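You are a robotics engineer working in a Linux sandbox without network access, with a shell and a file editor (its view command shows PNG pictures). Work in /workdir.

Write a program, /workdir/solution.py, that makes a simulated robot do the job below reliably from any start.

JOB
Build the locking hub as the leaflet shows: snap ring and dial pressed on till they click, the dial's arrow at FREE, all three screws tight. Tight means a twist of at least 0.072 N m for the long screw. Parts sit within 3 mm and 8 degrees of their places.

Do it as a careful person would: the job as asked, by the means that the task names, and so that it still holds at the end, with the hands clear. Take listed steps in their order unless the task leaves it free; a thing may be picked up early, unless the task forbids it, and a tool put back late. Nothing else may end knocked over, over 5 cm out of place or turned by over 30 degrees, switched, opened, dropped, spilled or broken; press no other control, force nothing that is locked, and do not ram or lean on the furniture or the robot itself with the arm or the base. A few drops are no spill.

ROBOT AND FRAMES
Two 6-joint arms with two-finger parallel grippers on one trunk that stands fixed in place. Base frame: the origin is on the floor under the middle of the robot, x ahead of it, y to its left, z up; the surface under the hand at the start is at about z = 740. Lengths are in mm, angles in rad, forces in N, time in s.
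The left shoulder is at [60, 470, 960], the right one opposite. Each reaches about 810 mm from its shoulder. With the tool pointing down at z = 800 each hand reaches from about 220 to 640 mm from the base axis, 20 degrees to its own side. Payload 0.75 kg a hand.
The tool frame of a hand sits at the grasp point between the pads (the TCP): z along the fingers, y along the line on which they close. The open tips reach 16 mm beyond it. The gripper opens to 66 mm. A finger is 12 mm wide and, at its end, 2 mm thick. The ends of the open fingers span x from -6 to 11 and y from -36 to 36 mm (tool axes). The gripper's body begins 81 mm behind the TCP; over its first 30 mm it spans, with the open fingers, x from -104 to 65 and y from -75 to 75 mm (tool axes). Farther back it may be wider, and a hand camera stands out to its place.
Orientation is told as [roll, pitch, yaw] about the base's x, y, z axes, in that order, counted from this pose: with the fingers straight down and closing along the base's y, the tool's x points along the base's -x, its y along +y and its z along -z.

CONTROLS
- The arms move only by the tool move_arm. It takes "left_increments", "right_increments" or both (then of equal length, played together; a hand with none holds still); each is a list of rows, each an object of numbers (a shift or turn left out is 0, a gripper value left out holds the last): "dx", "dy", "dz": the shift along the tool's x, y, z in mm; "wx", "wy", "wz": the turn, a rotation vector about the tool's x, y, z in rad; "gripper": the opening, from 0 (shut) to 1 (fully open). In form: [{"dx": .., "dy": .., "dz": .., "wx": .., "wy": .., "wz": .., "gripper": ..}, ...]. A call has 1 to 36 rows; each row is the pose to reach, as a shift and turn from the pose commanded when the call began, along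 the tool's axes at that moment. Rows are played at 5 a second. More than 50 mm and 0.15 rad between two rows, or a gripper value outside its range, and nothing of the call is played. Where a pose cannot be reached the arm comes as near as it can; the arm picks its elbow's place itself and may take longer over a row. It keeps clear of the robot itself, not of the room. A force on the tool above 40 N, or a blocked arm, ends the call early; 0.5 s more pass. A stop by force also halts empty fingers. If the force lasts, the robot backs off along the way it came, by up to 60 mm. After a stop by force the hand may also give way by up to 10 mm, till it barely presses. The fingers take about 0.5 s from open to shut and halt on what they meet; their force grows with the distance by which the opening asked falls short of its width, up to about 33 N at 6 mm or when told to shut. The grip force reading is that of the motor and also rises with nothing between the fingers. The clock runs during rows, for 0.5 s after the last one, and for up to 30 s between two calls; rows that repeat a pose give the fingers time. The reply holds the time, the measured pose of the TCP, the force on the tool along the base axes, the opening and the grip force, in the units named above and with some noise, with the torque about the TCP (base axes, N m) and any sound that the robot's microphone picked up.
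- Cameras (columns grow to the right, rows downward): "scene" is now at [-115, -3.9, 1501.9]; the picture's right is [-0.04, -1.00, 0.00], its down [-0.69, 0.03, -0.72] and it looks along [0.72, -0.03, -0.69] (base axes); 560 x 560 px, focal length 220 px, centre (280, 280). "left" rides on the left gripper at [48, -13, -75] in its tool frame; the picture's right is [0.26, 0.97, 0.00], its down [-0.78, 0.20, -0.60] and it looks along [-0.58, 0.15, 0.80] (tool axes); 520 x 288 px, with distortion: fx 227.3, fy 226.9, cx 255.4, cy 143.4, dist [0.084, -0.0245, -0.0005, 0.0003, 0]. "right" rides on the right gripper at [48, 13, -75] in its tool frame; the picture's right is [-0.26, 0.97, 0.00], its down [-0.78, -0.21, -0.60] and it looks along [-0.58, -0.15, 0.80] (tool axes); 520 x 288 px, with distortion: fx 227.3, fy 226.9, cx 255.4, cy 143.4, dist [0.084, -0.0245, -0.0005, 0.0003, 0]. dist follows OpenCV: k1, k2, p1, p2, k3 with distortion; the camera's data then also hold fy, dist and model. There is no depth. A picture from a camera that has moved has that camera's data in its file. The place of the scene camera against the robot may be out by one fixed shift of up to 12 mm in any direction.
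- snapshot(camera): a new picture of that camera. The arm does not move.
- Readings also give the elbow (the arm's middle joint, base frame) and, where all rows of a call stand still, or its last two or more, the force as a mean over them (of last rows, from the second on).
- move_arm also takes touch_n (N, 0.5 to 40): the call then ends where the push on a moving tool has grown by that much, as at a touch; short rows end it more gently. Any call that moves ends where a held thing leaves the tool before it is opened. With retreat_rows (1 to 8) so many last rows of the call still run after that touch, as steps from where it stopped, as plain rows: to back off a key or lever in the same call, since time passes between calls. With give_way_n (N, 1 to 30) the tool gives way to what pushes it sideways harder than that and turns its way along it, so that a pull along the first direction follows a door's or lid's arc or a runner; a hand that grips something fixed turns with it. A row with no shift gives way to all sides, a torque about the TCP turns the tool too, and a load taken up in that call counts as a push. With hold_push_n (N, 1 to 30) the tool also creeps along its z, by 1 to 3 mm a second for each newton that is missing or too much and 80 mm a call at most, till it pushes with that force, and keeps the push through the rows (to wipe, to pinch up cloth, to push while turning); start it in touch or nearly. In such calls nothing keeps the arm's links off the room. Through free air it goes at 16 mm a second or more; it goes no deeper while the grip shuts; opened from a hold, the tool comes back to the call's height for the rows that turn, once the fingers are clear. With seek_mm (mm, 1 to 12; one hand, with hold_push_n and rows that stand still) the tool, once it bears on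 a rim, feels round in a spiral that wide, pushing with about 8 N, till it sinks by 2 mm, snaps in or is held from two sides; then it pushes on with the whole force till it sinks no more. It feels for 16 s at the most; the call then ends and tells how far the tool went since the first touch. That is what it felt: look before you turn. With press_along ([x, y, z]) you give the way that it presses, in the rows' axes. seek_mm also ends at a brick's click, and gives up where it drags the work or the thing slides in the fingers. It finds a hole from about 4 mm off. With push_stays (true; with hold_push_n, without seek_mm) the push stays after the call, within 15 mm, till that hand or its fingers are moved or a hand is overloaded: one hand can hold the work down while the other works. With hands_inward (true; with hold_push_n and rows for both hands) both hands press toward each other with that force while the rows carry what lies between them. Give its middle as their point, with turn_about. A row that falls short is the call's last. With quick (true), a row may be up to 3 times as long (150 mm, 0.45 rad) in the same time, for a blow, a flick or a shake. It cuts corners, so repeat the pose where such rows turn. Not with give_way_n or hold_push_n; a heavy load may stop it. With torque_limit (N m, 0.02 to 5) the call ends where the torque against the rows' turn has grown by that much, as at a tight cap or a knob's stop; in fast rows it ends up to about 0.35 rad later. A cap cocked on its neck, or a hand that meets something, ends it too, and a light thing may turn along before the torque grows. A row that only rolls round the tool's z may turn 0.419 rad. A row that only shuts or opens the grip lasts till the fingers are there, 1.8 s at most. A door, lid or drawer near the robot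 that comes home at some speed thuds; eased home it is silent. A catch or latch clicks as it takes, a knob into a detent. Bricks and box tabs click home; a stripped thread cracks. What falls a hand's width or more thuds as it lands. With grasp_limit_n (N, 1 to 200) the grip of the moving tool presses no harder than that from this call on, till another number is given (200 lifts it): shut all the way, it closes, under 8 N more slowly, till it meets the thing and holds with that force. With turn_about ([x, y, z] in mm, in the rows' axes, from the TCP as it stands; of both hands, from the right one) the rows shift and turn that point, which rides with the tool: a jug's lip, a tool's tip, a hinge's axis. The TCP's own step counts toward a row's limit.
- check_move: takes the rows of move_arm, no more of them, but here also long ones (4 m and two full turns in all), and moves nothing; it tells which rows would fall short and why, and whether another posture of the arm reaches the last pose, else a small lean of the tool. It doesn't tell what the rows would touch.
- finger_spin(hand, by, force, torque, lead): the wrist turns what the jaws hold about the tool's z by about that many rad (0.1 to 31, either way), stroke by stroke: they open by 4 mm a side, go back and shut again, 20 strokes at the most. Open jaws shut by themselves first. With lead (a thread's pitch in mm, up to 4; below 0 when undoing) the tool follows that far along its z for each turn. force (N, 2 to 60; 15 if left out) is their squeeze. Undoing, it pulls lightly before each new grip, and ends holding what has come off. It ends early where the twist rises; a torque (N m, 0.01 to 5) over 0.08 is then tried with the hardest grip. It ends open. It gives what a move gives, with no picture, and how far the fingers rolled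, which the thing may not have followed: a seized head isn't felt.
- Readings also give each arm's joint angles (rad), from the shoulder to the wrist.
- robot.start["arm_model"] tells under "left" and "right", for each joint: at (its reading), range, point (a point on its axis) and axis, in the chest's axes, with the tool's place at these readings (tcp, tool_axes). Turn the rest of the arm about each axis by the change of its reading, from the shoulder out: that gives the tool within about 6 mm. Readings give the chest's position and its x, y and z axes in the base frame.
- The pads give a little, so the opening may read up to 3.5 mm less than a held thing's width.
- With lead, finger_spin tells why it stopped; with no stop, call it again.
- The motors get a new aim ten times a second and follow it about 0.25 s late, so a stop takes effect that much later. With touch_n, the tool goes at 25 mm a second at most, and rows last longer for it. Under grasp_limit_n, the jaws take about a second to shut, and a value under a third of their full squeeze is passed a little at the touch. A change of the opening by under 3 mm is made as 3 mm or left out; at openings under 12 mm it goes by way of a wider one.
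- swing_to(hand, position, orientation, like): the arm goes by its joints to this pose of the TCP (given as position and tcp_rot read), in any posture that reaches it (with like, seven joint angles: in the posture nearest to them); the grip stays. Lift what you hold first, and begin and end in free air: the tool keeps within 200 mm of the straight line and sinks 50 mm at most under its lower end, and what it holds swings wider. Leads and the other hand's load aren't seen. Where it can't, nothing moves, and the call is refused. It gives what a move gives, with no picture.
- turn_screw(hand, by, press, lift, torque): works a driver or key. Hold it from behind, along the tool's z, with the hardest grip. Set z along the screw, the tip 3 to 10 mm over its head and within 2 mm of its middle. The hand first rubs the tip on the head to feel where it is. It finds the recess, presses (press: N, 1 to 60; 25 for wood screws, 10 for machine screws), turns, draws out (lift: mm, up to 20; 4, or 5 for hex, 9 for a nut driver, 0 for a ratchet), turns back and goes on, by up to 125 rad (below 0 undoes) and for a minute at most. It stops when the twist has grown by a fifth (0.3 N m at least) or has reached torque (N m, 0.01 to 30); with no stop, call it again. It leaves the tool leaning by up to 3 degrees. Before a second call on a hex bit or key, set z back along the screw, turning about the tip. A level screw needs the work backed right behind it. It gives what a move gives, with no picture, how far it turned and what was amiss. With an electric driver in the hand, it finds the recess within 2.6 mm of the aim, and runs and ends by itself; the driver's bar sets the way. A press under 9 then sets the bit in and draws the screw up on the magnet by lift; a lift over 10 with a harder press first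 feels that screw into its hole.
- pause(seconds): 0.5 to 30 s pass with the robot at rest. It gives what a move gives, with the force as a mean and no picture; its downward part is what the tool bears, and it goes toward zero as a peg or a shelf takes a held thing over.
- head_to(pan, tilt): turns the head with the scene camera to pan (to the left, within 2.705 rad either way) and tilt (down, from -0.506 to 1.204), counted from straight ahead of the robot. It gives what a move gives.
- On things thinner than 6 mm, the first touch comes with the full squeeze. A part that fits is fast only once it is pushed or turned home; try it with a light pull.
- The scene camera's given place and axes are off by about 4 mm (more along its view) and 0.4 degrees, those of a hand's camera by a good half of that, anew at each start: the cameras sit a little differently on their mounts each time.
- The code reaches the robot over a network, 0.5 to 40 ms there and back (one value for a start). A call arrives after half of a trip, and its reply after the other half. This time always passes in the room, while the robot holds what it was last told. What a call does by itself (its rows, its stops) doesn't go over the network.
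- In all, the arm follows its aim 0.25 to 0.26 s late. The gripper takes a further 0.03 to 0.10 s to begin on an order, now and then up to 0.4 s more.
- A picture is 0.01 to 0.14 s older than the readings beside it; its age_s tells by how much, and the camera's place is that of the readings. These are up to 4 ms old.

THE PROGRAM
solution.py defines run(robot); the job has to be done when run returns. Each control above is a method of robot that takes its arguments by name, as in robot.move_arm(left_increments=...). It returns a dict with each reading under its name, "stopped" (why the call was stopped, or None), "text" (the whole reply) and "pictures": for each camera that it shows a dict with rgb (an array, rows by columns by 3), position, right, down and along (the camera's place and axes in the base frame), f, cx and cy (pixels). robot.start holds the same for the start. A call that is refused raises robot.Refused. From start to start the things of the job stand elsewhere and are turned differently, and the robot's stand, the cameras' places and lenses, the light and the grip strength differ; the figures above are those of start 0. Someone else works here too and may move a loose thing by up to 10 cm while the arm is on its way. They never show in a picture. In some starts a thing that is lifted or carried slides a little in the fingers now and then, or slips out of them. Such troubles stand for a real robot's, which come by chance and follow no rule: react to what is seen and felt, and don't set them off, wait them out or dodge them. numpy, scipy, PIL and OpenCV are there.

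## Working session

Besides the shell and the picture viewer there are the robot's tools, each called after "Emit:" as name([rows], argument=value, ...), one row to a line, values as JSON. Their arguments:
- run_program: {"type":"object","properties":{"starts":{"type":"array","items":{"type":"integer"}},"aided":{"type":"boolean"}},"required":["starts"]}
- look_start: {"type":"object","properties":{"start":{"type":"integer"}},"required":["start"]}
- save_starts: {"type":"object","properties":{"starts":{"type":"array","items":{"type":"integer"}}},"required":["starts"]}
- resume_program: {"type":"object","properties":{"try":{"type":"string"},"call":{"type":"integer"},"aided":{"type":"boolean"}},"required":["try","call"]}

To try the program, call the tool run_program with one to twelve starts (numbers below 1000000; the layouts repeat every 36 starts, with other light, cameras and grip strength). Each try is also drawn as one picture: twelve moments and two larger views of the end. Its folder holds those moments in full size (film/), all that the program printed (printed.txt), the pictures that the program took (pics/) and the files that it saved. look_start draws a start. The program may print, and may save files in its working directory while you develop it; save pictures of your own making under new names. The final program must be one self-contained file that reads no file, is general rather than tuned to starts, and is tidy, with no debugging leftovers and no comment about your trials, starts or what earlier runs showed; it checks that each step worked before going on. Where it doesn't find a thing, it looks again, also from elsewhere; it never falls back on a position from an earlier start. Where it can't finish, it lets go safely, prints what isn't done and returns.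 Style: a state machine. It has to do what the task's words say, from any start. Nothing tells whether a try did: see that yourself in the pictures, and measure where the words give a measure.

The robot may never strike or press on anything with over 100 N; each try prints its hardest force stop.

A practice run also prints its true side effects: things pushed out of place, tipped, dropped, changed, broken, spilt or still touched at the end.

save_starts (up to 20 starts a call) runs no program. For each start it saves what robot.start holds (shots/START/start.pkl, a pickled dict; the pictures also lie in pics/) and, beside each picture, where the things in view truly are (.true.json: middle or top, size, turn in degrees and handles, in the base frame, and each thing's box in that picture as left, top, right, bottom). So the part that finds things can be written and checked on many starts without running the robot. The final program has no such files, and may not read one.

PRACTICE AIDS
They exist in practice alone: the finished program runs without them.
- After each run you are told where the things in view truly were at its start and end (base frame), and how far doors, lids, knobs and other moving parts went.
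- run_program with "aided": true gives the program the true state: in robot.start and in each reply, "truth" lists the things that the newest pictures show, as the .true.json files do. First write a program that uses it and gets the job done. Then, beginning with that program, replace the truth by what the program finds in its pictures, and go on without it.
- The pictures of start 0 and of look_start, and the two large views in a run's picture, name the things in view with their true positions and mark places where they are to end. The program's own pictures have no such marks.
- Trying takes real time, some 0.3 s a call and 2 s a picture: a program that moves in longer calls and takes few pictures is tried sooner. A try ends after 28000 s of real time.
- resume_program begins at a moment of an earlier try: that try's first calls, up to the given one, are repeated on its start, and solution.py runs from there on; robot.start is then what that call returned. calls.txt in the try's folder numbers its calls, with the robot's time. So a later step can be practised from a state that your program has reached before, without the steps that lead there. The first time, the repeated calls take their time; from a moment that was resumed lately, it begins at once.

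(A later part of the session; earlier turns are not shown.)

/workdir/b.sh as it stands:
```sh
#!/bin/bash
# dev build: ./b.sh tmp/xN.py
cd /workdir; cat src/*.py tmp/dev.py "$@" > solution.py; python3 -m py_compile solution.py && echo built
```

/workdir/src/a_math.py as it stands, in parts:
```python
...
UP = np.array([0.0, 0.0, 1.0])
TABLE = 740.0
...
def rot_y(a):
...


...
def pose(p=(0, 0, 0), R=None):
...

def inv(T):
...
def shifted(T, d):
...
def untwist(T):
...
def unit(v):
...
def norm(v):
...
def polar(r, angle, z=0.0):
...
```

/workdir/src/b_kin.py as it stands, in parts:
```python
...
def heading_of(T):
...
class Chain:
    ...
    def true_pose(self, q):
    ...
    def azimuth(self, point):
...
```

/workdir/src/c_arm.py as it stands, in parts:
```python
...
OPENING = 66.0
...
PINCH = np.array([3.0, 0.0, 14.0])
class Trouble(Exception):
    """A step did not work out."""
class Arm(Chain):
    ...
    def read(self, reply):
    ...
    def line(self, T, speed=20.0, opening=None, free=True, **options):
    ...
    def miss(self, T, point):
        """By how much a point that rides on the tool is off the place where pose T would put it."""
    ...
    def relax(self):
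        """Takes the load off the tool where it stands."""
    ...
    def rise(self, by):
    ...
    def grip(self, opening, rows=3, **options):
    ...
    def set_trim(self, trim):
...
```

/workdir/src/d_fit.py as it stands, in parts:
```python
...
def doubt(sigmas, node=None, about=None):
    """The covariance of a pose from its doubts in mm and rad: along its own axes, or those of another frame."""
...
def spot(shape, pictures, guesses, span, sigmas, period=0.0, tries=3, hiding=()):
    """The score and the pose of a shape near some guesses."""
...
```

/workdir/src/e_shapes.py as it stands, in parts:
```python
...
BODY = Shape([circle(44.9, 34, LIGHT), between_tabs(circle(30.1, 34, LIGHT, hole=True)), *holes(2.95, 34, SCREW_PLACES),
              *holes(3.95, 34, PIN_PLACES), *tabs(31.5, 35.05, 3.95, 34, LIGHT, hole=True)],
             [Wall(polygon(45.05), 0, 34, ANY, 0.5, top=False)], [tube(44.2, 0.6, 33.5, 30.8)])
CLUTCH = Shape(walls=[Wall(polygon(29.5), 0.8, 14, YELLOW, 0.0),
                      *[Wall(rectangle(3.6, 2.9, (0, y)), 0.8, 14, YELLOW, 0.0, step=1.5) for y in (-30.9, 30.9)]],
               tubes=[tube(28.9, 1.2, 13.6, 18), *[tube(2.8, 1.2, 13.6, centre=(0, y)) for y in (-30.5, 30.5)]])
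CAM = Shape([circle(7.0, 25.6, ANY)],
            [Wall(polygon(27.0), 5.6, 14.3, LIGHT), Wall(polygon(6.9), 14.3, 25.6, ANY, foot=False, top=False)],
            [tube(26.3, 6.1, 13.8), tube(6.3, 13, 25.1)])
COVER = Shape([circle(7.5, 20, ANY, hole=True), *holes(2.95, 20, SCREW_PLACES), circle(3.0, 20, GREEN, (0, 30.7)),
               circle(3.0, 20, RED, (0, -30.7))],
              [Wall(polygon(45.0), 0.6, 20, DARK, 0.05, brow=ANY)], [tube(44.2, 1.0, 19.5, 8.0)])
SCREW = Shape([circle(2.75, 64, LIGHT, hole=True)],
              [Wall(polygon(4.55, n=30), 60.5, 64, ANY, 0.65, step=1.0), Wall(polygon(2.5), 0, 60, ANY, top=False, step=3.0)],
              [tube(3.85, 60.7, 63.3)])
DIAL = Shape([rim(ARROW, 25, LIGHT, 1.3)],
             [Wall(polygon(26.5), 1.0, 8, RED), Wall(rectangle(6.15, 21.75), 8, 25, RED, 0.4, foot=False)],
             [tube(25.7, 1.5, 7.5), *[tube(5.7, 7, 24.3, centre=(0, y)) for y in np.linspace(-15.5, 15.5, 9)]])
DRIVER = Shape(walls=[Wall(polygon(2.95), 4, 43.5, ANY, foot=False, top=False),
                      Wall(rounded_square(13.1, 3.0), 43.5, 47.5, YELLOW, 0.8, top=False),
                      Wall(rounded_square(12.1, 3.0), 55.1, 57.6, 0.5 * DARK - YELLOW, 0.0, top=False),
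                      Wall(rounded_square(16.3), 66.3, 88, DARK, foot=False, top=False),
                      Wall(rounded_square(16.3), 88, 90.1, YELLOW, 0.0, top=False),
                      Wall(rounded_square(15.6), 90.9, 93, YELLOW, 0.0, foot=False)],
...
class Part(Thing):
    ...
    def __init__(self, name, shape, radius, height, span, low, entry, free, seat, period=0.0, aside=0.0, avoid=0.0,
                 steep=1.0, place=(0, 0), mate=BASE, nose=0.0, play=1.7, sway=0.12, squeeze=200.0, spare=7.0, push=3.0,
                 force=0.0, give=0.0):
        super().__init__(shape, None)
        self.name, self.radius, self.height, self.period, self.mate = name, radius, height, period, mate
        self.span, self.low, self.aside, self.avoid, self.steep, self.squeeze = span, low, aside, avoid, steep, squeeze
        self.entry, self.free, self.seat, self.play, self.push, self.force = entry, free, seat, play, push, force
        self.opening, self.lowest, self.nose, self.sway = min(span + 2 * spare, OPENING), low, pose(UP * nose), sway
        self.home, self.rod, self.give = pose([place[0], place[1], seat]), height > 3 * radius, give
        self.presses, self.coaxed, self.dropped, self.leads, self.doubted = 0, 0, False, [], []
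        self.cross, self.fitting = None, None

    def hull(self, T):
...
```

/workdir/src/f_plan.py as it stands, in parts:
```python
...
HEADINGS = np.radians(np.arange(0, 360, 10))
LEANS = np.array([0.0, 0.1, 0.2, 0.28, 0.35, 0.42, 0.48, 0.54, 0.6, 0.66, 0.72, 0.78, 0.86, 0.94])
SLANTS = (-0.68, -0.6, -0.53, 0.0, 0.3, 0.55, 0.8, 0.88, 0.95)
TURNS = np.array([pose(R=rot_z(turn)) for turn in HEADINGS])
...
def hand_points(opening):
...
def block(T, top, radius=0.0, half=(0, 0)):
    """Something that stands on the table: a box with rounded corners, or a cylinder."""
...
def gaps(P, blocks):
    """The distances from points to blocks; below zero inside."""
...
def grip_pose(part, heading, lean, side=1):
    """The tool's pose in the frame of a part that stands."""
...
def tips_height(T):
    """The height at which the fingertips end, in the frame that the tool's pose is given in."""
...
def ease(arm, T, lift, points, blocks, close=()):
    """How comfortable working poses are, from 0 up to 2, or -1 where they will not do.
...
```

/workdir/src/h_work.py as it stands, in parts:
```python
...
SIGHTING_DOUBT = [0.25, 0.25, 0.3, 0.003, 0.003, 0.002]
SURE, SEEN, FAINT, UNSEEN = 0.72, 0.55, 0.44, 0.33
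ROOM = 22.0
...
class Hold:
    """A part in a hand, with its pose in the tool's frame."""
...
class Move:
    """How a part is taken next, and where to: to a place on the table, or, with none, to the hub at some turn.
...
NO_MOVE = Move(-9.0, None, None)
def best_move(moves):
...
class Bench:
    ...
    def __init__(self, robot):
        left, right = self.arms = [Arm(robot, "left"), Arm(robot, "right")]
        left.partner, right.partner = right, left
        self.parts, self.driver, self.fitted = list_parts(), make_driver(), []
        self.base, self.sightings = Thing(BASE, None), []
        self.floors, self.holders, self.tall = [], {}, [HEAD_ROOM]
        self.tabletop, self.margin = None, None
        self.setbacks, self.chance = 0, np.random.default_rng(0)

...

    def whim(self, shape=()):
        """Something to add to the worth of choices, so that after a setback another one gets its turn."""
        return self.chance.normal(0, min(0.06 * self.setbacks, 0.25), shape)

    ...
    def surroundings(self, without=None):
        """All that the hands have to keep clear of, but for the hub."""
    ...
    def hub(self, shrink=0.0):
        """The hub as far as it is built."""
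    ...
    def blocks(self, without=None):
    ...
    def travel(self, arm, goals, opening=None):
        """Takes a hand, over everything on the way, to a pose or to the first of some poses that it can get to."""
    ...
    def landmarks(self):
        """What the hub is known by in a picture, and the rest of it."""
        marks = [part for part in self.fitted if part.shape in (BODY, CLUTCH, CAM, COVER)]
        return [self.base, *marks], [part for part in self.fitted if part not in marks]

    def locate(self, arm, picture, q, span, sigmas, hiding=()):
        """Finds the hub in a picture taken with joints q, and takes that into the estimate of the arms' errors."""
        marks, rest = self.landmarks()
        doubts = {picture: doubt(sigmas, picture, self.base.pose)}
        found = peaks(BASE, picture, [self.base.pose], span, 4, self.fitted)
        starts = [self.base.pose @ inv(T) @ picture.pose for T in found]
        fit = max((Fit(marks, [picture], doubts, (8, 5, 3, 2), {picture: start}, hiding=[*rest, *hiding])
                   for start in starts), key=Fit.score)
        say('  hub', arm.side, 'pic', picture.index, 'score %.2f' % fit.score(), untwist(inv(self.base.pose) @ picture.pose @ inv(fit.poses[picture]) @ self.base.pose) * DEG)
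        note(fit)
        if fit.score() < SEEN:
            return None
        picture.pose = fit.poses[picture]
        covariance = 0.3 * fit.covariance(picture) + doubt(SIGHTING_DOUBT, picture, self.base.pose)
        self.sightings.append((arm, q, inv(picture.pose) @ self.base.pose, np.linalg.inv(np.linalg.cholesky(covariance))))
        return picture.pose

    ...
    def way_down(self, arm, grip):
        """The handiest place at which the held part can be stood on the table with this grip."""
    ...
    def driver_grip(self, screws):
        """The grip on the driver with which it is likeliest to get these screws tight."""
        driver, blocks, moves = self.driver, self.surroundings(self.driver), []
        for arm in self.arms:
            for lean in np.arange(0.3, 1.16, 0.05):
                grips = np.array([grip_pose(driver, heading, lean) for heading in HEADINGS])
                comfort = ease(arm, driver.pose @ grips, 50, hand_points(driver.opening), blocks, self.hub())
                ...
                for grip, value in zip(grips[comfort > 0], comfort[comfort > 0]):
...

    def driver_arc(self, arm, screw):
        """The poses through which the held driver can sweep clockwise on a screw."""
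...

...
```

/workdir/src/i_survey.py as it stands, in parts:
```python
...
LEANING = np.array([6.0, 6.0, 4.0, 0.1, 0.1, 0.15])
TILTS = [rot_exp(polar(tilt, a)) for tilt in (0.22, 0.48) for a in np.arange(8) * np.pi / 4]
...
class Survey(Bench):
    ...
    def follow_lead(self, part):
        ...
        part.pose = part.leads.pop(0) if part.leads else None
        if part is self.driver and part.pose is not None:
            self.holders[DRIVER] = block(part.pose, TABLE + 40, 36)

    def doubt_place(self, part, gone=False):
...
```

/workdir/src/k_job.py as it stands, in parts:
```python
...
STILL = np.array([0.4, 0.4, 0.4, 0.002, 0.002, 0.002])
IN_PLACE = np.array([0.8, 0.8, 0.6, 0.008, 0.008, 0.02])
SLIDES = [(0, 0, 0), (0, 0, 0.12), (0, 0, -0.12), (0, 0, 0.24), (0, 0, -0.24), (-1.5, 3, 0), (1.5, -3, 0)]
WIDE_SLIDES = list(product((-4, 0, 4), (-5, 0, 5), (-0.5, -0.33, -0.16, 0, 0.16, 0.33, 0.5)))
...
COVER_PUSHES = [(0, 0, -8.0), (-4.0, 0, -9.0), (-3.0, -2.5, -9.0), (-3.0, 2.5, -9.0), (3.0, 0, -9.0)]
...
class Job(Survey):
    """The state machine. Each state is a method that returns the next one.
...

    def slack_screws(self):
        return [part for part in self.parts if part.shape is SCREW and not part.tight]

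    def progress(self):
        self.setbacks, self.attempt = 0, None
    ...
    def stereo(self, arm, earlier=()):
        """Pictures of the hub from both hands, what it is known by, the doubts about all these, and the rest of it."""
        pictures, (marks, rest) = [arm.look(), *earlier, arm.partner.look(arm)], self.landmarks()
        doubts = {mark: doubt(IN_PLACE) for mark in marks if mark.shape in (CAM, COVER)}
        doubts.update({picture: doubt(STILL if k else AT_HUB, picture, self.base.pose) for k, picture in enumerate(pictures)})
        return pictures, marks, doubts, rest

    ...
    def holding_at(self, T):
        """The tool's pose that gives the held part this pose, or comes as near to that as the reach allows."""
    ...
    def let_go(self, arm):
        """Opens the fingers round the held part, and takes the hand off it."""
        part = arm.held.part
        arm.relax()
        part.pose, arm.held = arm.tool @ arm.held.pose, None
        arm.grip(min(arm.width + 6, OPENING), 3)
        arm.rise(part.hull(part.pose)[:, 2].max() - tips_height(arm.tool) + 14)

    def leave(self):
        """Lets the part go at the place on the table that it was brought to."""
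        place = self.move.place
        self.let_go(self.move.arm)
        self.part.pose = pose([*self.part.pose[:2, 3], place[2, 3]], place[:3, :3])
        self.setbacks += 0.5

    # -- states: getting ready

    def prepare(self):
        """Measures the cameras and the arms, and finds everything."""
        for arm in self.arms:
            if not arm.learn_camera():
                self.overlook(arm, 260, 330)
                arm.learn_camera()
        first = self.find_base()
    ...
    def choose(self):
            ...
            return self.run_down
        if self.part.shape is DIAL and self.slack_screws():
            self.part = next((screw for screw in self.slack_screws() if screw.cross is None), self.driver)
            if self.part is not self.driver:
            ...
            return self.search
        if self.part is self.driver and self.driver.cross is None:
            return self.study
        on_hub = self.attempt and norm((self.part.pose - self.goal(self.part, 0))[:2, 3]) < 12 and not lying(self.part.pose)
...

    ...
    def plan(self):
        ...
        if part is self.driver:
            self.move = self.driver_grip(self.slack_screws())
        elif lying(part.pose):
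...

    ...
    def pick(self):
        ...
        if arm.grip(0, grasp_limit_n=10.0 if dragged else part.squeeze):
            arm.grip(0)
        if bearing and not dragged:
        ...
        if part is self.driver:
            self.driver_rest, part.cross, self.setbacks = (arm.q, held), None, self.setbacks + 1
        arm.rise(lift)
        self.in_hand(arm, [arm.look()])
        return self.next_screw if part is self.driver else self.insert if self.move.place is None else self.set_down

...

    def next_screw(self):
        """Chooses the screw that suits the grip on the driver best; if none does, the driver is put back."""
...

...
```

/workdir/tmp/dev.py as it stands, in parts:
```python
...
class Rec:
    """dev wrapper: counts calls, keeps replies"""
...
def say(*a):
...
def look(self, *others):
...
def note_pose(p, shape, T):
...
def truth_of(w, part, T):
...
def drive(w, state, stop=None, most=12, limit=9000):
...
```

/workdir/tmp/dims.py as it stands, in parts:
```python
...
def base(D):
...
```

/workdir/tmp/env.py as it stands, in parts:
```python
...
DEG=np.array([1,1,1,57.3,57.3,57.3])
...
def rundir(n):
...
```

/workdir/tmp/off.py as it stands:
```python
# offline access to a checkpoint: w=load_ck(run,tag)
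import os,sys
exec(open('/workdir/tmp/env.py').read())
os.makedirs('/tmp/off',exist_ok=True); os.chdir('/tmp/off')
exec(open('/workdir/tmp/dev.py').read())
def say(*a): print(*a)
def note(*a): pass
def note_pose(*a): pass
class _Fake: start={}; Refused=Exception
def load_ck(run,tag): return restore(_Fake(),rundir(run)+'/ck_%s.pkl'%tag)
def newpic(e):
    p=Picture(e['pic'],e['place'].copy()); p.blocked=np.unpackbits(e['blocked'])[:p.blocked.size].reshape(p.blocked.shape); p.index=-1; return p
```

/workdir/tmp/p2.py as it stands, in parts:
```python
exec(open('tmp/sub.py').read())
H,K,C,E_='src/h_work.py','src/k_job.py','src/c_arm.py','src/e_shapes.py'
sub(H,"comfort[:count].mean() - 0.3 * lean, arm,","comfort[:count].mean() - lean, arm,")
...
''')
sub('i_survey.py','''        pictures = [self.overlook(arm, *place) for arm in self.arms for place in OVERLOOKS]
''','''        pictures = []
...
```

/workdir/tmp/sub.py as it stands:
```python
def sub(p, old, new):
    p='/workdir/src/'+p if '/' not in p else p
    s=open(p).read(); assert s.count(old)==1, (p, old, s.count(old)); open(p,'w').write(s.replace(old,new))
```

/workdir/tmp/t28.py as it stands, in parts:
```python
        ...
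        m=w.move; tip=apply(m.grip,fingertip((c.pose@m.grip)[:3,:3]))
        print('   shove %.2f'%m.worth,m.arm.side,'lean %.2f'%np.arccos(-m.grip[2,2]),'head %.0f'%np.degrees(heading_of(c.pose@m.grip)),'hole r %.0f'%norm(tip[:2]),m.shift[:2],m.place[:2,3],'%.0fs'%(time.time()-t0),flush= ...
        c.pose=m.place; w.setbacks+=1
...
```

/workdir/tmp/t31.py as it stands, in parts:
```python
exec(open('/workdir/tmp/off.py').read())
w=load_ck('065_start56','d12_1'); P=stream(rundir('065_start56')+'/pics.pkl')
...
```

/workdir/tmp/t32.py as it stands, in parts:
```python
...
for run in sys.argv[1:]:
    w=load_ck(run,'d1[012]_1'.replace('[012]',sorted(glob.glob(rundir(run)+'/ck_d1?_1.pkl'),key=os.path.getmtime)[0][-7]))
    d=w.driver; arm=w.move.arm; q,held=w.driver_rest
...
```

```bash
cd /workdir; export OMP_NUM_THREADS=1 OPENBLAS_NUM_THREADS=1; cat tmp/t29.py; python3 tmp/t29.py | tail -62 | cut -c1-150
```

```text
import re,glob
rows=[]
for f in sorted(glob.glob('/workdir/runs/0[56]*_start*/dbg.txt')):
    L=open(f).read().split('\n'); run=f.split('/')[-2]
    if int(run[:3])<55: continue
    for i,l in enumerate(L):
        if l.startswith('PLAN hub cover') and 'SHOVE' not in l:
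            j=i+1
            while j<len(L) and not L[j].startswith(('PLAN','TROUBLE','== c1','ALIGN')): j+=1
            seg=L[i:j+1]; lean=float(re.search(r'lean (\S+)',l)[1]); drag=' True' in l
            miss=[re.findall(r'-?\d+\.?\d*',s.split(')')[1])[-1] for s in seg if s.startswith('  miss (')]
            wd=[re.search(r'width (\S+)',s)[1] for s in seg if s.startswith('  width')]
            z=[re.findall(r'-?\d+\.?\d*',s)[-1] for s in seg if s.startswith('  second pic')]
            slid=[s.split('slid')[1] for s in seg if s.startswith('  hand pics')]
            off=[s.split('off')[1].split(']')[0] for s in seg if s.startswith('    off')]
            ins=[re.sub(r'hub \[.*?\]','',s.split('part')[1].split('TRUE')[0]) for s in seg if s.startswith('  inspect')]
            if miss: rows.append((drag,float(miss[-1]),'%s lean %.2f z %s miss %s w %s rel%s] -> %s | %s'%(run[:3]+run[9:],lean,z[0][:5],','.join(miss),wd[0] if wd else '',re.sub(' +',' ',off[-1]) if off else '',re.sub(' +',' ',ins[0]) if ins else '',seg[-1][:28] if not seg[-1].startswith('== c1') else '')))
for d,m,s in sorted(rows):
    if not d or m<-2: print('D' if d else ' ',s)
  06423 lean 0.20 z 741.6 miss -5.09 w 41.0 rel [-0.5 0. 53.7 -0.2 -0. 0.2] ->  [0.84 0.75] off [-0.1 0.1 1.2 0.2 -0.2 0.3]  | 
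  06533 lean 0.20 z 741.7 miss -4.87 w 40.4 rel [ 0.4 0.3 53.8 -0. 0.2 0. ] ->  [0.17 0.23] off [ -0.8 -0.7 11. 3.2 -11.7 32.9]  | TROUBLE Trouble the
  06426 lean 0.10 z 742.5 miss -4.15 w 40.9 rel [ 0. 0.8 52.9 0.2 -0.1 -0.2] ->  [0.87 0.8 ] off [ 0.2 0.9 1. 0.2 0.1 -0.7]  | 
  061150 lean 0.00 z 742.7 miss -4.14 w 40.2 rel] ->  | PLAN hub cover left worth 1.
  063189 lean 0.10 z 740.8 miss -4.06 w 39.9 rel] ->  | PLAN hub cover left worth 1.
  061155 lean 0.00 z 740.7 miss -3.99 w 40.3 rel [ 0.8 0.3 52.8 -0.3 -0.1 -0.1] ->  [0.83 0.65] off [ 0.7 1.1 7.2 0.3 -0.2 -8.1]  | ALIGN error -8.1 h
  061145 lean 0.00 z 742.1 miss -3.91 w 41.1 rel [ 0.6 0.6 51.9 -0.2 0.4 0. ] ->  [0.81 0.76] off [ 0.9 0.5 10.9 -2.4 -12.8 11.3]  | ALIGN error 9.7 h
  06431 lean 0.28 z 741.0 miss -3.86 w 40.3 rel [-0. -0.1 51.7 0. 0. 0.1] ->  [0.84 0.72] off [ 0.3 1.4 0.9 -0.6 0.1 -0.5]  | 
  06425 lean 0.20 z 740.8 miss -3.84 w 40.3 rel] ->  | PLAN hub cover right worth 1
  06431 lean 0.20 z 741.4 miss -3.71 w 40.0 rel] ->  | PLAN hub cover left worth 1.
  061163 lean 0.20 z 741.1 miss -3.68 w 40.6 rel [ 0.2 -0.7 51.4 -0.2 0.2 -0. ] ->  [0.83 0.76] off [-0.3 -1.2 6.9 0.3 -0.2 -5.1]  | ALIGN error -5.1 
  06557 lean 0.00 z 741.1 miss -3.52 w 40.1 rel [-0.3 0.7 52.7 0.2 -0.3 -0.1] ->  [0.81 0.68] off [ 0.9 1. 0.9 -0.3 1.4 0.1]  | 
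  065184 lean 0.35 z 742.6 miss -3.36 w 40.8 rel [-0.8 -0.2 51.3 0.3 0. 0.1] ->  [0.8 0.8] off [-0.2 0.8 0.6 -0.1 -0. 0.4]  | 
  061153 lean 0.20 z 741.3 miss -3.34 w 40.5 rel] ->  | PLAN hub cover left worth 1.
  06565 lean 0.00 z 742.1 miss -3.31 w 40.9 rel [-0.5 -0.7 53.2 -0.4 0.2 -0.5] ->  [0.87 0.77] off [ 1.2 -0.2 0.9 -0.2 0.1 -1. ]  | 
  06421 lean 0.00 z 740.8 miss -3.25 w 41.9 rel [ 0.6 -0.1 51.2 0. -0.1 0. ] ->  [0.81 0.77] off [ 0.5 -1.1 1. 0.1 -0.2 -1.3]  | 
  06422 lean 0.00 z 741.3 miss -3.21 w 40.3 rel [-0.3 -0.2 51.9 1.1 -0.4 -0.6] ->  [0.82 0.67] off [ 0.1 -1. 1.3 -0.2 -0.3 -1. ]  | 
  06560 lean 0.00 z 741.4 miss -2.95 w 40.1 rel [-0.5 -0.1 50.2 -0. -0.4 0.1] ->  [0.87 0.66] off [-0.1 -0.1 0.8 -0.8 1.6 1.3]  | 
  06532 lean 0.00 z 742.0 miss -2.84 w 40.3 rel [-0.1 0.1 51. -0. -0.1 -0.2] ->  [0.87 0.67] off [ 0.1 0.4 0.9 -0.2 -0.1 0. ]  | 
  06425 lean 0.28 z 742.5 miss -2.63 w 39.8 rel [ 0.1 0.6 51.4 0.4 -0.2 0.1] ->  [0.78 0.83] off [-0.4 -1. 0.8 -0.1 0.7 0.4]  | 
  063189 lean 0.35 z 740.7 miss -2.45 w 40.2 rel] ->  | 
  061144 lean 0.28 z 741.0 miss -2.25 w 40.2 rel [-0.1 -0.3 52.5 -0.1 0.2 -0.2] ->  [0.81 0.56] off [ 0.1 -1.2 7. 0.2 -0. -7.6]  | ALIGN error -7.6 ho
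  061147 lean 0.28 z 741.9 miss -2.24 w 39.6 rel [ 0.5 -0.2 51.7 0.3 0. -0.3] ->  [0.81 0.7 ] off [ 0.6 1.5 6.7 -0.2 0.3 6. ]  | ALIGN error 6.0 hole 
  061162 lean 0.35 z 741.8 miss -2.24 w 40.0 rel [ 0.1 -0.5 51.5 0.2 0. -0.4] ->  [0.81 0.66] off [ 1.3 1. 7. -0.6 0.2 6.5]  | ALIGN error 6.5 hole [3
  06535 lean 0.00 z 740.9 miss -2.16 w 40.0 rel [ 0.1 0.4 50.9 0.7 -0.1 -0.1] ->  [0.87 0.65] off [ 0.3 -0.2 1. 0.3 0.3 -0.2]  | 
  06562 lean 0.20 z 741.9 miss -2.1 w 39.8 rel [-0. 0.4 51.5 -0.2 -0.1 -0.3] ->  [0.86 0.72] off [-0.7 -0.5 0.6 -0.2 0.4 0.8]  | 
  06565 lean 0.28 z 741.9 miss -2.1 w 40.1 rel] ->  | PLAN hub cover left worth 2.
  06427 lean 0.28 z 741.8 miss -2.02 w 40.6 rel [ 0.4 0.5 50.3 0.4 -1.4 0.8] ->  [0.79 0.74] off [ 1. 0. 0.7 0.5 0.3 -1.3]  | 
  061145 lean 0.28 z 741.5 miss 3.66,0.83,0.64,-1.99 w 40.7 rel] ->  | PLAN hub cover left worth 2.
  061150 lean 0.35 z 741.4 miss -1.88 w 40.5 rel [ 0.3 -0.4 50.9 -0.4 -1. 0. ] ->  [0.84 0.74] off [ 0.2 0.2 6.8 -0.2 0.2 -10.1]  | ALIGN error -10.1 
  06534 lean 0.10 z 742.4 miss -1.82 w 40.3 rel] ->  | PLAN hub cover right worth 1
  061155 lean 0.00 z 743.1 miss -1.81 w 40.3 rel] ->  | PLAN hub cover left worth 2.
  06430 lean 0.28 z 742.2 miss -1.8 w 39.8 rel [ 0.5 0.1 49.8 0.6 -0.4 0.2] ->  [0.06 0.34] off [ 0.2 -1.2 7. 8.5 -2. -2.5]  | TROUBLE Trouble the hub
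  06564 lean 0.28 z 741.6 miss -1.52 w 39.8 rel [-0.5 0.5 50. -0.1 0.2 -0.2] ->  [0.82 0.71] off [-0.3 -1.4 2. 0.3 -0.3 0.5]  | 
  061153 lean 0.35 z 741.3 miss -1.45 w 41.1 rel] ->  | PLAN hub cover left worth 1.
  06556 lean 0.10 z 739.6 miss -1.39 w 40.0 rel [-0.2 0.1 52.9 -0.4 -0.1 0.1] ->  [0.73 0.64] off [-1.5 0.4 1.3 -1.2 0.4 1.4]  | 
  06429 lean 0.00 z 742.3 miss -1.33 w 40.2 rel [-0.2 0.7 50. 0.4 -0.2 0.1] ->  [0.8 0.79] off [-0.4 0.7 1. -0.2 0.3 0.9]  | 
  061149 lean 0.35 z 741.5 miss 3.3,3.31,1.58,-1.24 w 40.3 rel [-0.5 -0.4 49.8 0.6 -0.5 0.1] ->  [0.77 0.74] off [ 0.2 1.1 6.6 -0.8 -0.1 23. ]  | ALIG
  061153 lean 0.35 z 743.0 miss -1.13 w 41.0 rel [ 1.2 1.6 59.1 -7.9 -7.2 0.9] ->  | TROUBLE Trouble the hand met
  06566 lean 0.28 z 741.7 miss -0.68 w 40.1 rel [ 0.7 0.2 50.1 1.7 -1.8 0.2] ->  [0.85 0.85] off [ 0.7 -0.9 10.8 -13.4 0. -0.8]  | 
  06564 lean 0.35 z 739.6 miss -0.43 w 39.8 rel] ->  | PLAN hub cover right worth 2
  061153 lean 0.35 z 741.9 miss -0.4 w 40.3 rel] ->  | PLAN hub cover left worth 1.
  06534 lean 0.28 z 741.7 miss 0.02 w 40.3 rel [ 0.3 0.6 48.7 1.8 -2. -0.1] ->  [0.82 0.77] off [ 0.7 -0.6 0.8 -0.1 0.5 -0.1]  | 
  061161 lean 0.35 z 738.1 miss 1.07,0.35,0.35,0.45,0.33 w 41.0 rel [-0.1 -0.5 48.7 -0.3 -0.2 -0. ] ->  [0.78 0.71] off [ -0.2 -2.2 6.2 1.8 -0. -12.2]
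  061153 lean 0.28 z 741.6 miss 2.43,2.26,2.37,2.44,2.55 w 36.4 rel] ->  | TROUBLE Trouble the fingers 
  06556 lean 0.10 z 740.0 miss 5.5,5.44,5.63,5.73,5.83 w 0.0 rel] ->  | TROUBLE Trouble the fingers 
```

```bash
cd /workdir; export OMP_NUM_THREADS=1 OPENBLAS_NUM_THREADS=1; sed -i 's/    out=\[\]/    out=[]\n    for s in w.parts[10:13]: s.cross=s.cross or 0.0/' tmp/t32.py; ls -d runs/06[145]_start* | while read d; do ls $d/ck_d1?_1.pkl >/dev/null 2>&1 && echo ${d##*/}; done | xargs -P 8 -n 4 python3 tmp/t32.py 2>&1 | sort | cut -c1-190
```

```text
061_start144 [493. -65.] [ 601. -357.] r lean 0.40 arc 141 odds 1.01 worth 3.5 | r lean 0.30 arc 175 odds 1.02 worth 3.5 | r lean 0.30 arc 258 odds 1.05 worth 3.6
061_start145 [445. 137.] [ 661. -146.] r lean 1.00 arc  72 odds 0.91 worth 3.2 | r lean 0.95 arc  79 odds 0.98 worth 3.3 | r lean 0.75 arc 107 odds 1.00 worth 3.4
061_start147 [501. -15.] [ 604. -246.] r lean 0.60 arc 113 odds 1.01 worth 3.5 | r lean 0.40 arc 120 odds 1.01 worth 3.5 | r lean 0.30 arc 182 odds 1.03 worth 3.5
061_start149 [499.  -9.] [ 622. -217.] r lean 0.55 arc 107 odds 1.00 worth 3.5 | r lean 0.50 arc 127 odds 1.01 worth 3.5 | r lean 0.30 arc 175 odds 1.02 worth 3.5
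061_start150 [547.  34.] [ 600. -275.] r lean 1.00 arc  83 odds 0.98 worth 3.3 | r lean 0.90 arc  93 odds 1.00 worth 3.4 | r lean 0.55 arc 100 odds 1.00 worth 3.5
061_start153 [546.  26.] [ 637. -290.] r lean 0.95 arc  86 odds 1.00 worth 3.4 | r lean 0.70 arc  83 odds 1.00 worth 3.4 | r lean 0.55 arc 113 odds 1.01 worth 3.5
061_start155 [492.  83.] [ 623. -193.] r lean 0.95 arc  86 odds 1.00 worth 3.4 | r lean 0.85 arc  86 odds 1.00 worth 3.4 | r lean 0.55 arc 107 odds 1.01 worth 3.5
061_start162 [498.  -9.] [ 636. -341.] r lean 0.55 arc 107 odds 1.00 worth 3.5 | r lean 0.50 arc 127 odds 1.01 worth 3.5 | r lean 0.30 arc 175 odds 1.02 worth 3.5
061_start163 [448. -12.] [ 583. -328.] r lean 0.35 arc 134 odds 1.01 worth 3.5 | r lean 0.30 arc 162 odds 1.02 worth 3.5 | r lean 0.30 arc 251 odds 1.05 worth 3.6
064_start21 [443. 137.] [ 514. -151.] r lean 1.00 arc  72 odds 0.94 worth 3.3 | r lean 0.95 arc  79 odds 0.98 worth 3.3 | r lean 0.85 arc 113 odds 1.01 worth 3.4
064_start22 [441. -69.] [ 572. -312.] r lean 0.30 arc 210 odds 1.04 worth 3.6 | r lean 0.30 arc 258 odds 1.05 worth 3.6 | r lean 0.30 arc 275 odds 1.07 worth 3.6
064_start23 [501.  83.] [670. -91.] r lean 0.95 arc  79 odds 0.99 worth 3.3 | r lean 0.90 arc  86 odds 1.00 worth 3.4 | r lean 0.75 arc 113 odds 1.01 worth 3.4
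064_start25 [497. -16.] [ 537. -364.] r lean 0.50 arc 107 odds 1.00 worth 3.5 | r lean 0.40 arc 120 odds 1.01 worth 3.5 | r lean 0.30 arc 186 odds 1.03 worth 3.5
064_start26 [499.  83.] [ 631. -242.] r lean 1.00 arc  79 odds 0.99 worth 3.4 | r lean 1.00 arc  93 odds 0.99 worth 3.4 | r lean 0.60 arc 100 odds 1.01 worth 3.5
064_start27 [495. -13.] [ 607. -265.] r lean 0.50 arc 107 odds 1.00 worth 3.5 | r lean 0.45 arc 127 odds 1.01 worth 3.5 | r lean 0.30 arc 189 odds 1.03 worth 3.5
064_start29 [495. 134.] [ 612. -166.] r lean 1.10 arc  58 odds 0.74 worth 2.5 | r lean 1.00 arc  58 odds 0.77 worth 2.9 | r lean 0.85 arc  93 odds 1.00 worth 3.4
064_start31 [548.  85.] [ 670. -251.] r lean 1.10 arc  58 odds 0.79 worth 2.6 | r lean 1.00 arc  72 odds 0.94 worth 3.3 | r lean 0.70 arc  86 odds 1.00 worth 3.4
065_start184 [496. -17.] [ 552. -337.] r lean 0.50 arc 107 odds 1.00 worth 3.5 | r lean 0.45 arc 127 odds 1.01 worth 3.5 | r lean 0.30 arc 189 odds 1.03 worth 3.5
065_start32 [444. -62.] [ 558. -377.] r lean 0.30 arc 196 odds 1.04 worth 3.6 | r lean 0.30 arc 244 odds 1.05 worth 3.6 | r lean 0.30 arc 275 odds 1.07 worth 3.6
065_start34 [490. -10.] [ 585. -312.] r lean 0.65 arc 120 odds 1.02 worth 3.5 | r lean 0.40 arc 127 odds 1.01 worth 3.5 | r lean 0.30 arc 189 odds 1.03 worth 3.5
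065_start35 [ 496. -113.] [ 537. -418.] r lean 0.30 arc 182 odds 1.02 worth 3.5 | r lean 0.30 arc 244 odds 1.05 worth 3.6 | r lean 0.30 arc 275 odds 1.06 worth 3.6
065_start56 [547. 135.] [696. -88.] r lean 0.90 arc   0 odds 0.00 worth 1.4 | r lean 1.15 arc  38 odds 0.25 worth 1.6 | r lean 1.00 arc  72 odds 0.95 worth 3.3
065_start57 [442. 139.] [ 516. -147.] r lean 1.00 arc  76 odds 0.96 worth 3.3 | r lean 0.95 arc  79 odds 0.98 worth 3.3 | r lean 0.70 arc 100 odds 1.01 worth 3.4
065_start60 [438.  38.] [ 543. -201.] r lean 0.50 arc 107 odds 1.00 worth 3.5 | r lean 0.45 arc 120 odds 1.01 worth 3.5 | r lean 0.30 arc 182 odds 1.03 worth 3.5
065_start62 [498.  82.] [ 631. -246.] r lean 0.95 arc  79 odds 0.99 worth 3.4 | r lean 0.95 arc  93 odds 0.99 worth 3.4 | r lean 0.70 arc 113 odds 1.01 worth 3.4
065_start64 [492. -16.] [ 459. -319.] r lean 0.50 arc 107 odds 1.00 worth 3.5 | r lean 0.40 arc 124 odds 1.01 worth 3.5 | r lean 0.30 arc 189 odds 1.03 worth 3.5
065_start65 [494. 133.] [ 613. -167.] r lean 1.10 arc  58 odds 0.69 worth 2.4 | r lean 1.00 arc  58 odds 0.78 worth 2.9 | r lean 0.85 arc  93 odds 1.00 worth 3.4
065_start66 [496. -21.] [ 661. -249.] r lean 0.50 arc 107 odds 1.00 worth 3.5 | r lean 0.45 arc 134 odds 1.01 worth 3.5 | r lean 0.35 arc 189 odds 1.03 worth 3.5
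```

```bash
cd /workdir; export OMP_NUM_THREADS=1 OPENBLAS_NUM_THREADS=1; python3 - <<'E'
exec(open('tmp/sub.py').read())
# --- locate
sub('k_job.py','IN_PLACE = np.array([0.8, 0.8, 0.6, 0.008, 0.008, 0.02])\n','')
sub('h_work.py','SURE, SEEN, FAINT','IN_PLACE = np.array([0.8, 0.8, 0.6, 0.008, 0.008, 0.02])\nSURE, SEEN, FAINT')
sub('h_work.py','''        """What the hub is known by in a picture, and the rest of it."""
        marks = [part for part in self.fitted if part.shape in (BODY, CLUTCH, CAM, COVER)]
        return [self.base, *marks], [part for part in self.fitted if part not in marks]
''','''        """What the hub is known by in a picture, the doubts about those parts that have play, and the rest of it."""
        marks = [part for part in self.fitted if part.shape in (BODY, CLUTCH, CAM, COVER)]
        doubts = {mark: doubt(IN_PLACE) for mark in marks if mark.shape in (CAM, COVER)}
        return [self.base, *marks], doubts, [part for part in self.fitted if part not in marks]
''')
sub('h_work.py','''        marks, rest = self.landmarks()
        doubts = {picture: doubt(sigmas, picture, self.base.pose)}
''','''        marks, doubts, rest = self.landmarks()
        doubts[picture] = doubt(sigmas, picture, self.base.pose)
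''')
sub('h_work.py','        if fit.score() < SEEN:\n            return None','        if fit.score() < (FAINT if COVER in (mark.shape for mark in marks) else SEEN):\n            return None')
sub('k_job.py','''        pictures, (marks, rest) = [arm.look(), *earlier, arm.partner.look(arm)], self.landmarks()
        doubts = {mark: doubt(IN_PLACE) for mark in marks if mark.shape in (CAM, COVER)}
''','''        pictures, (marks, doubts, rest) = [arm.look(), *earlier, arm.partner.look(arm)], self.landmarks()
''')
# --- cling
sub('k_job.py','''        """Opens the fingers round the held part, and takes the hand off it."""
        part = arm.held.part
        arm.relax()
        part.pose, arm.held = arm.tool @ arm.held.pose, None
        arm.grip(min(arm.width + 6, OPENING), 3)
        arm.rise(part.hull(part.pose)[:, 2].max() - tips_height(arm.tool) + 14)
''','''        """Opens the fingers round the held part, and takes the hand off it.

        If the cover comes up with the finger that was in its hole, it is gripped again; next time the finger is rocked free.
        """
        hold, part = arm.held, arm.held.part
        arm.relax()
        part.pose, arm.held = arm.tool @ hold.pose, None
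        arm.grip(min(arm.width + 6, OPENING), 3)
        if part.clung:
            arm.line(arm.tool @ pose(PINCH, rot_y(0.22 * (-1) ** part.clung)) @ pose(-PINCH), 8.0, free=False)
        arm.rise(part.hull(part.pose)[:, 2].max() - tips_height(arm.tool) + 14)
        if part.shape is COVER:
            carried = arm.tool @ hold.pose
            picture = arm.look()
            score, found = spot(COVER, [picture], [carried @ pose(R=R) for R in (np.eye(3), *TILTS[:8])], 6, LEANING, tries=5)
            say('  cling pic', picture.index, 'score %.2f' % score, 'rise %.1f' % (carried - part.pose)[2, 3], untwist(inv(carried) @ found) * DEG); note_pose(picture, COVER, found)
            part.clung = (part.clung + 1) * (score > FAINT and found[2, 3] > (carried + part.pose)[2, 3] / 2)
        if part.clung:
            arm.grip(0, grasp_limit_n=20.0)
            part.pose, arm.held = None, Hold(part, hold.pose, arm.width)
            raise Trouble("the cover clings to a finger")
''')
sub('e_shapes.py','self.presses, self.coaxed, self.dropped, self.leads, self.doubted = 0, 0, False, [], []','self.presses, self.coaxed, self.clung, self.dropped, self.leads, self.doubted = 0, 0, 0, False, [], []')
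# --- ferry
sub('h_work.py','''            for lean in np.arange(0.3, 1.16, 0.05):
''','''            for lean in DRIVER_LEANS:
''')
sub('f_plan.py','SLANTS = ','DRIVER_LEANS = np.arange(0.3, 1.16, 0.05)\nSLANTS = ')
sub('h_work.py','''    def driver_arc(self, arm, screw):''','''    def ferrying(self, shift):
        """The handiest move by which the driver, with its holder, is drawn over the table by a level shift."""
        driver, moves = self.driver, []
        track = shifted(np.array([driver.pose] * 6), np.linspace(0 * shift, shift, 6))
        others = [other for other in self.blocks(driver)[1:] if other is not self.holders[DRIVER]]
        rooms = gaps(track[:, :3, 3], others).min(1)
        for arm, lean in product(self.arms, DRIVER_LEANS[::2] if rooms.min() >= min(rooms[0], 46.0) else []):
            grips = np.array([grip_pose(driver, heading, lean) for heading in HEADINGS])
            comfort = ease(arm, track[:, None] @ grips, 35, hand_points(driver.opening), self.surroundings(driver), self.hub()).min(0)
            worth = np.where(comfort > 0, comfort + 0.5 * abs((driver.pose @ grips)[:, :3, 1] @ unit(shift)) + self.whim() / 3, -9)
            moves.append(Move(worth.max(), arm, grips[worth.argmax()], place=track[-1]))
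        return best_move(moves)

    def driver_move(self):
        """How the driver is taken next: to the screws, or first to where the other hand can take it, or else back from there."""
        driver, screws = self.driver, self.slack_screws()
        if not screws:
            return best_move(self.ferrying(-self.driver_astray() + polar(8.0, angle)) for angle in HEADINGS[::9])
        doubtful = [screw for screw in screws if not screw.tries or self.setbacks > 7]
        worth, hardest = min(((self.driver_grip([screw]).worth, screw) for screw in doubtful), key=lambda pair: pair[0], default=(9, None))
        start, moves = driver.pose, []
        for arm, turn, reach in product(self.arms if worth < 2.0 else [], (0, 0.35, -0.35, 0.7, -0.7), (750, 720)):
            too_far = norm((start[:3, 3] - arm.shoulder)[:2]) - reach
            move = self.ferrying(polar(-too_far / np.cos(1.1 * turn), arm.azimuth(start[:3, 3]) + turn)) if too_far > 0 else NO_MOVE
            if move.worth > 0:
                driver.pose = move.place
                onward, driver.pose = self.driver_grip([hardest]).worth, start
                move.worth = onward + 0.3 * move.worth - norm((move.place - start)[:2, 3]) / 300
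                moves += [move] * bool(onward > worth + 0.8)
        return best_move(moves) if moves else self.driver_grip(screws)

    def driver_astray(self):
        """The level shift by which the driver stands off the place that it was drawn away from."""
        return np.zeros(3) if self.driver_home is None else (self.driver.pose - self.driver_home)[:3, 3] * [1, 1, 0]

    def driver_arc(self, arm, screw):''')
sub('h_work.py','        self.tabletop, self.margin = None, None\n','        self.tabletop, self.margin, self.driver_home = None, None, None\n')
sub('k_job.py','''    def slack_screws(self):
        return [part for part in self.parts if part.shape is SCREW and not part.tight]

''','')
sub('h_work.py','''    def whim(self, shape=()):''','''    def slack_screws(self):
        return [part for part in self.parts if part.shape is SCREW and not part.tight]

    def whim(self, shape=()):''')
sub('k_job.py','self.move = self.driver_grip(self.slack_screws())','self.move = self.driver_move()')
sub('k_job.py','''        if self.part.shape is DIAL and self.slack_screws():
''','''        if self.part.shape is DIAL and (self.slack_screws() or self.driver_home is not None):
''')
sub('k_job.py','''        if self.part is self.driver and self.driver.cross is None:
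''','''        if self.part is self.driver and self.driver.cross is None and self.slack_screws():
''')
sub('k_job.py','''            self.driver_rest, part.cross, self.setbacks = (arm.q, held), None, self.setbacks + 1
''','''            self.driver_rest, part.cross, self.setbacks = (arm.q, held), None, self.setbacks + 1
            if self.move.place is not None:
                return self.ferry
''')
sub('k_job.py','''    def next_screw(self):''','''    def ferry(self):
        """Draws the driver's holder over the table by the driver, which is lifted a little within it."""
        arm, driver = self.move.arm, self.driver
        start, place = shifted(arm.tool, UP * 3), arm.tool @ arm.held.pose
        self.driver_home = place if self.driver_home is None else self.driver_home
        for shift in np.linspace([0, 0, 0], (self.move.place - place)[:3, 3] * [1, 1, 0], 9):
            T = shifted(start, shift)
            stopped = arm.line(T, 3.0, free=False)
            say('    ferry', shift, 'miss', arm.miss(T, PINCH), 'F', arm.force, 'w', arm.width)
            if stopped or norm(arm.miss(T, PINCH)) > 20.0:
                break
        self.leave()
        self.note_holder()
        arm.look(); say('   ferried', driver.pose[:3, 3], truth_of(self, driver, driver.pose), [(t['centre'], t['yaw'], t['tilt']) for t in REC.truth if t['name'] == 'screwdriver holder'])
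        if not self.slack_screws() and norm(self.driver_astray()) < 20.0:
            self.driver_home = None
        return self.choose

    def next_screw(self):''')
sub('i_survey.py','''        if part is self.driver and part.pose is not None:
            self.holders[DRIVER] = block(part.pose, TABLE + 40, 36)
''','''        self.note_holder()

    def note_holder(self):
        if self.driver.pose is not None:
            self.holders[DRIVER] = block(self.driver.pose, TABLE + 40, 36)
''')
E
grep -n "def shifted" -A8 src/a_math.py; grep -n "def pose" -A8 src/a_math.py;  grep -n "def polar" -A4 src/a_math.py; grep -n "def unit" -A4 src/a_math.py; cat tmp/env.py | head -30
```

```text
61:def shifted(T, d):
62-    T = T.copy()
63-    T[..., :3, 3] += d
64-    return T
65-
66-
67-def twist(x):
68-    """The small motion given by a shift and a rotation vector."""
69-    return pose(x[:3], rot_exp(x[3:]))
40:def pose(p=(0, 0, 0), R=None):
41-    T = np.eye(4)
42-    T[:3, 3] = p
43-    if R is not None:
44-        T[:3, :3] = R
45-    return T
46-
47-
48-def inv(T):
104:def polar(r, angle, z=0.0):
105-    return np.array([r * np.cos(angle), r * np.sin(angle), z])
106-
107-
108-def yaw_of(T):
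86:def unit(v):
87-    return v / np.maximum(np.linalg.norm(v, axis=-1, keepdims=True), 1e-9)
88-
89-
90-def norm(v):
import sys,glob,time; sys.path.insert(0,'/workdir/tmp')
from show import *
for f in sorted(glob.glob('/workdir/src/*.py')): exec(compile(open(f).read(),f,'exec'))
np.set_printoptions(precision=2,suppress=True,linewidth=190)
DEG=np.array([1,1,1,57.3,57.3,57.3])
_c={}
Picture.rgb=property(lambda p:np.clip(np.exp((p.tones+(300 if p.tones.mean()<100 else 0))/60)-25,0,255))
def stream(path):
    if path in _c: return _c[path]
    out=[]
    with open(path,'rb') as f:
        while True:
            try: out.append(pickle.load(f))
            except EOFError: _c[path]=out; return out
def last_run(k=-1): return sorted(glob.glob('/workdir/runs/*'))[k]
def rundir(n):
    if n=='-': return last_run()
    return sorted(glob.glob('/workdir/runs/%03d_*'%int(n)))[0] if str(n).isdigit() else '/workdir/runs/'+n
def mk(e,block=True,other=None):
    p=Picture(e['pic'],e['place'])
    for x in [e]*block+[other]*(other is not None):
        for H in FINGER_HULLS:
            for V in on_fingers(H,x['width']): p.cover(apply(x['tool'],V))
    return p
def overlay(p,things,crop=150,k=440,centre=None,label=None,dots=True,place=None,hiding=(),flip=True):
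    """things: [(shape, pose)]"""
    z=k/crop; keep=p.pose
    if place is not None: p.pose=place
    im=cv2.resize((255*(p.rgb/255)**.7).astype('u1'),None,fx=z,fy=z,interpolation=cv2.INTER_CUBIC)
    ts=[Thing(*t) for t in things]
```

```bash
cd /workdir; export OMP_NUM_THREADS=1 OPENBLAS_NUM_THREADS=1; python3 - <<'E'
exec(open('tmp/sub.py').read())
sub('k_job.py','arm.grip(0, grasp_limit_n=20.0)','arm.grip(0)')
E
cat > tmp/t33.py <<'E'
exec(open('/workdir/tmp/off.py').read())
def say(*a): pass
import glob
for run in sys.argv[1:]:
    w=load_ck(run,'d1[012]_1'.replace('[012]',sorted(glob.glob(rundir(run)+'/ck_d1?_1.pkl'),key=os.path.getmtime)[0][-7]))
    d=w.driver; arm=w.move.arm; q,held=w.driver_rest; w.driver_home=None
    for a in w.arms: a.set_trim(np.eye(4))
    d.pose=arm.true_pose(q)@held; arm.held=None; w.setbacks=0
    for s in w.parts[10:13]: s.tries=0; s.cross=s.cross or 0.0
    for sb,tries in ((0,0),(8,1)):
        w.setbacks=sb
        for s in w.parts[10:13]: s.tries=tries
        t=time.time(); m=w.driver_move()
        print(run,sb,np.round(d.pose[:2,3]),m.arm.side,'%.2f'%m.worth,'lean %.2f'%np.arccos(-m.grip[2,2]),'head %.0f'%np.degrees(heading_of(d.pose@m.grip)),None if m.place is None else m.place[:2,3],'%.1fs'%(time.time()-t),flush=True)
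        if m.place is not None:
            home=d.pose; w.driver_home=home; d.pose=m.place; w.note_holder(); w.setbacks=0
            m=w.driver_move(); print('   then',m.arm.side,'%.2f'%m.worth,'lean %.2f'%np.arccos(-m.grip[2,2]),'head %.0f'%np.degrees(heading_of(d.pose@m.grip)),None if m.place is None else m.place[:2,3])
            for s in w.parts[10:13]: s.tight=True
            m=w.driver_move(); print('   back',m.arm and m.arm.side,'%.2f'%m.worth,None if m.place is None else m.place[:2,3])
            for s in w.parts[10:13]: s.tight=False
            d.pose=home; w.driver_home=None; w.note_holder()
E
echo 065_start56 065_start65 064_start31 061_start145 065_start57 061_start150 065_start62 064_start23 | xargs -P 8 -n 1 python3 tmp/t33.py 2>&1 | cut -c1-200
```

```text
064_start31 0 [ 670. -251.] right 4.58 lean 0.95 head 40 None 5.4s
061_start150 0 [ 600. -275.] right 5.30 lean 0.90 head 98 None 5.6s
061_start145 0 [ 661. -146.] right 5.13 lean 0.95 head 62 None 6.5s
065_start65 0 [ 613. -167.] right 4.25 lean 0.95 head -22 None 7.7s
065_start57 0 [ 516. -147.] right 5.05 lean 0.90 head 1 None 8.3s
064_start23 0 [670. -91.] right 5.34 lean 0.90 head 23 None 8.5s
065_start62 0 [ 631. -246.] right 5.30 lean 0.90 head 3 None 9.4s
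061_start145 8 [ 661. -146.] right 4.02 lean 0.95 head 52 None 5.6s
061_start150 8 [ 600. -275.] right 4.44 lean 0.90 head -22 None 6.9s
064_start23 8 [670. -91.] right 4.31 lean 0.90 head 13 None 5.0s
065_start57 8 [ 516. -147.] right 3.94 lean 0.90 head 11 None 5.5s
065_start62 8 [ 631. -246.] right 4.28 lean 0.90 head 83 None 4.6s
064_start31 8 [ 670. -251.] right 3.43 lean 0.90 head 60 [525.13 -79.6 ] 9.6s
065_start56 0 [696. -88.] right 3.70 lean 1.00 head 23 [601.   -5.1] 17.3s
   then left 5.29 lean 0.80 head -40 None
   back right 2.50 [ 670.29 -259.12]
065_start65 8 [ 613. -167.] right 3.80 lean 1.10 head 8 [565.32 -42.57] 11.8s
   then left 5.34 lean 0.70 head -42 None
   back right 2.50 [ 604.86 -167.08]
   then left 5.49 lean 0.75 head -37 None
   back right 2.36 [687.78 -88.34]
065_start56 8 [696. -88.] right 3.70 lean 1.00 head 23 [601.   -5.1] 7.4s
   then left 5.32 lean 0.75 head -37 None
   back right 2.36 [687.78 -88.34]
```

```bash
cd /workdir; export OMP_NUM_THREADS=1 OPENBLAS_NUM_THREADS=1; cat > tmp/x33.py <<'E'

def run(robot):
    w = Job(Rec(robot)); n = int(os.getcwd().split('start')[-1].split('/')[0]) % 36
    drive(w, w.prepare, lambda w, s: s == w.choose, 3)
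    w.begun = True
    if n in (20, 29, 31):
        for s in w.parts[10:13]: s.cross = 0.0
        def step(first):
            w.part, w.setbacks = w.driver, 8 * (n != 20) * (w.driver_home is None)
            drive(w, w.study, lambda w, s: s == w.choose, 3)
            drive(w, w.plan, lambda w, s: s in (w.choose, w.tighten), 3)
            if w.move.arm and w.move.arm.held: drive(w, w.stow, lambda w, s: s == w.choose, 3)
        step(1); step(0)
        for s in w.parts[10:13]: s.tight = True
        if w.driver_home is not None: step(0)
        say('HOME', w.driver_home)
        return drive(w, w.finish)
    cover = w.part = w.parts[9]
    for k, push in enumerate((12, 16, 10, 20)):
        COVER_PUSHES[0] = (0, 0, -float(push)); w.setbacks = 0; w.part = cover
        say('ROUND', k, push)
        if cover.pose is None: drive(w, w.search, lambda w, s: s in (w.plan, w.choose), 2)
        drive(w, w.plan, lambda w, s: s in (w.choose, w.insert, w.set_down), 3)
        arm = w.move.arm
        if not arm or not arm.held: continue
        def drop():
            down = w.way_down(arm, w.move.grip)
            if down.worth >= 0: w.move = down
            w.travel(arm, w.holding_at(shifted(w.move.place, UP * 15)))
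            w.leave()
            arm.look(); say('  dropped', truth_of(w, cover, cover.pose))
            return w.choose
        drive(w, drop, lambda w, s: s == w.choose, 4)
        arm.look(); say('  after', truth_of(w, cover, w.move.place))
    drive(w, w.finish)
E
./b.sh tmp/x33.py
```

```text
built
```

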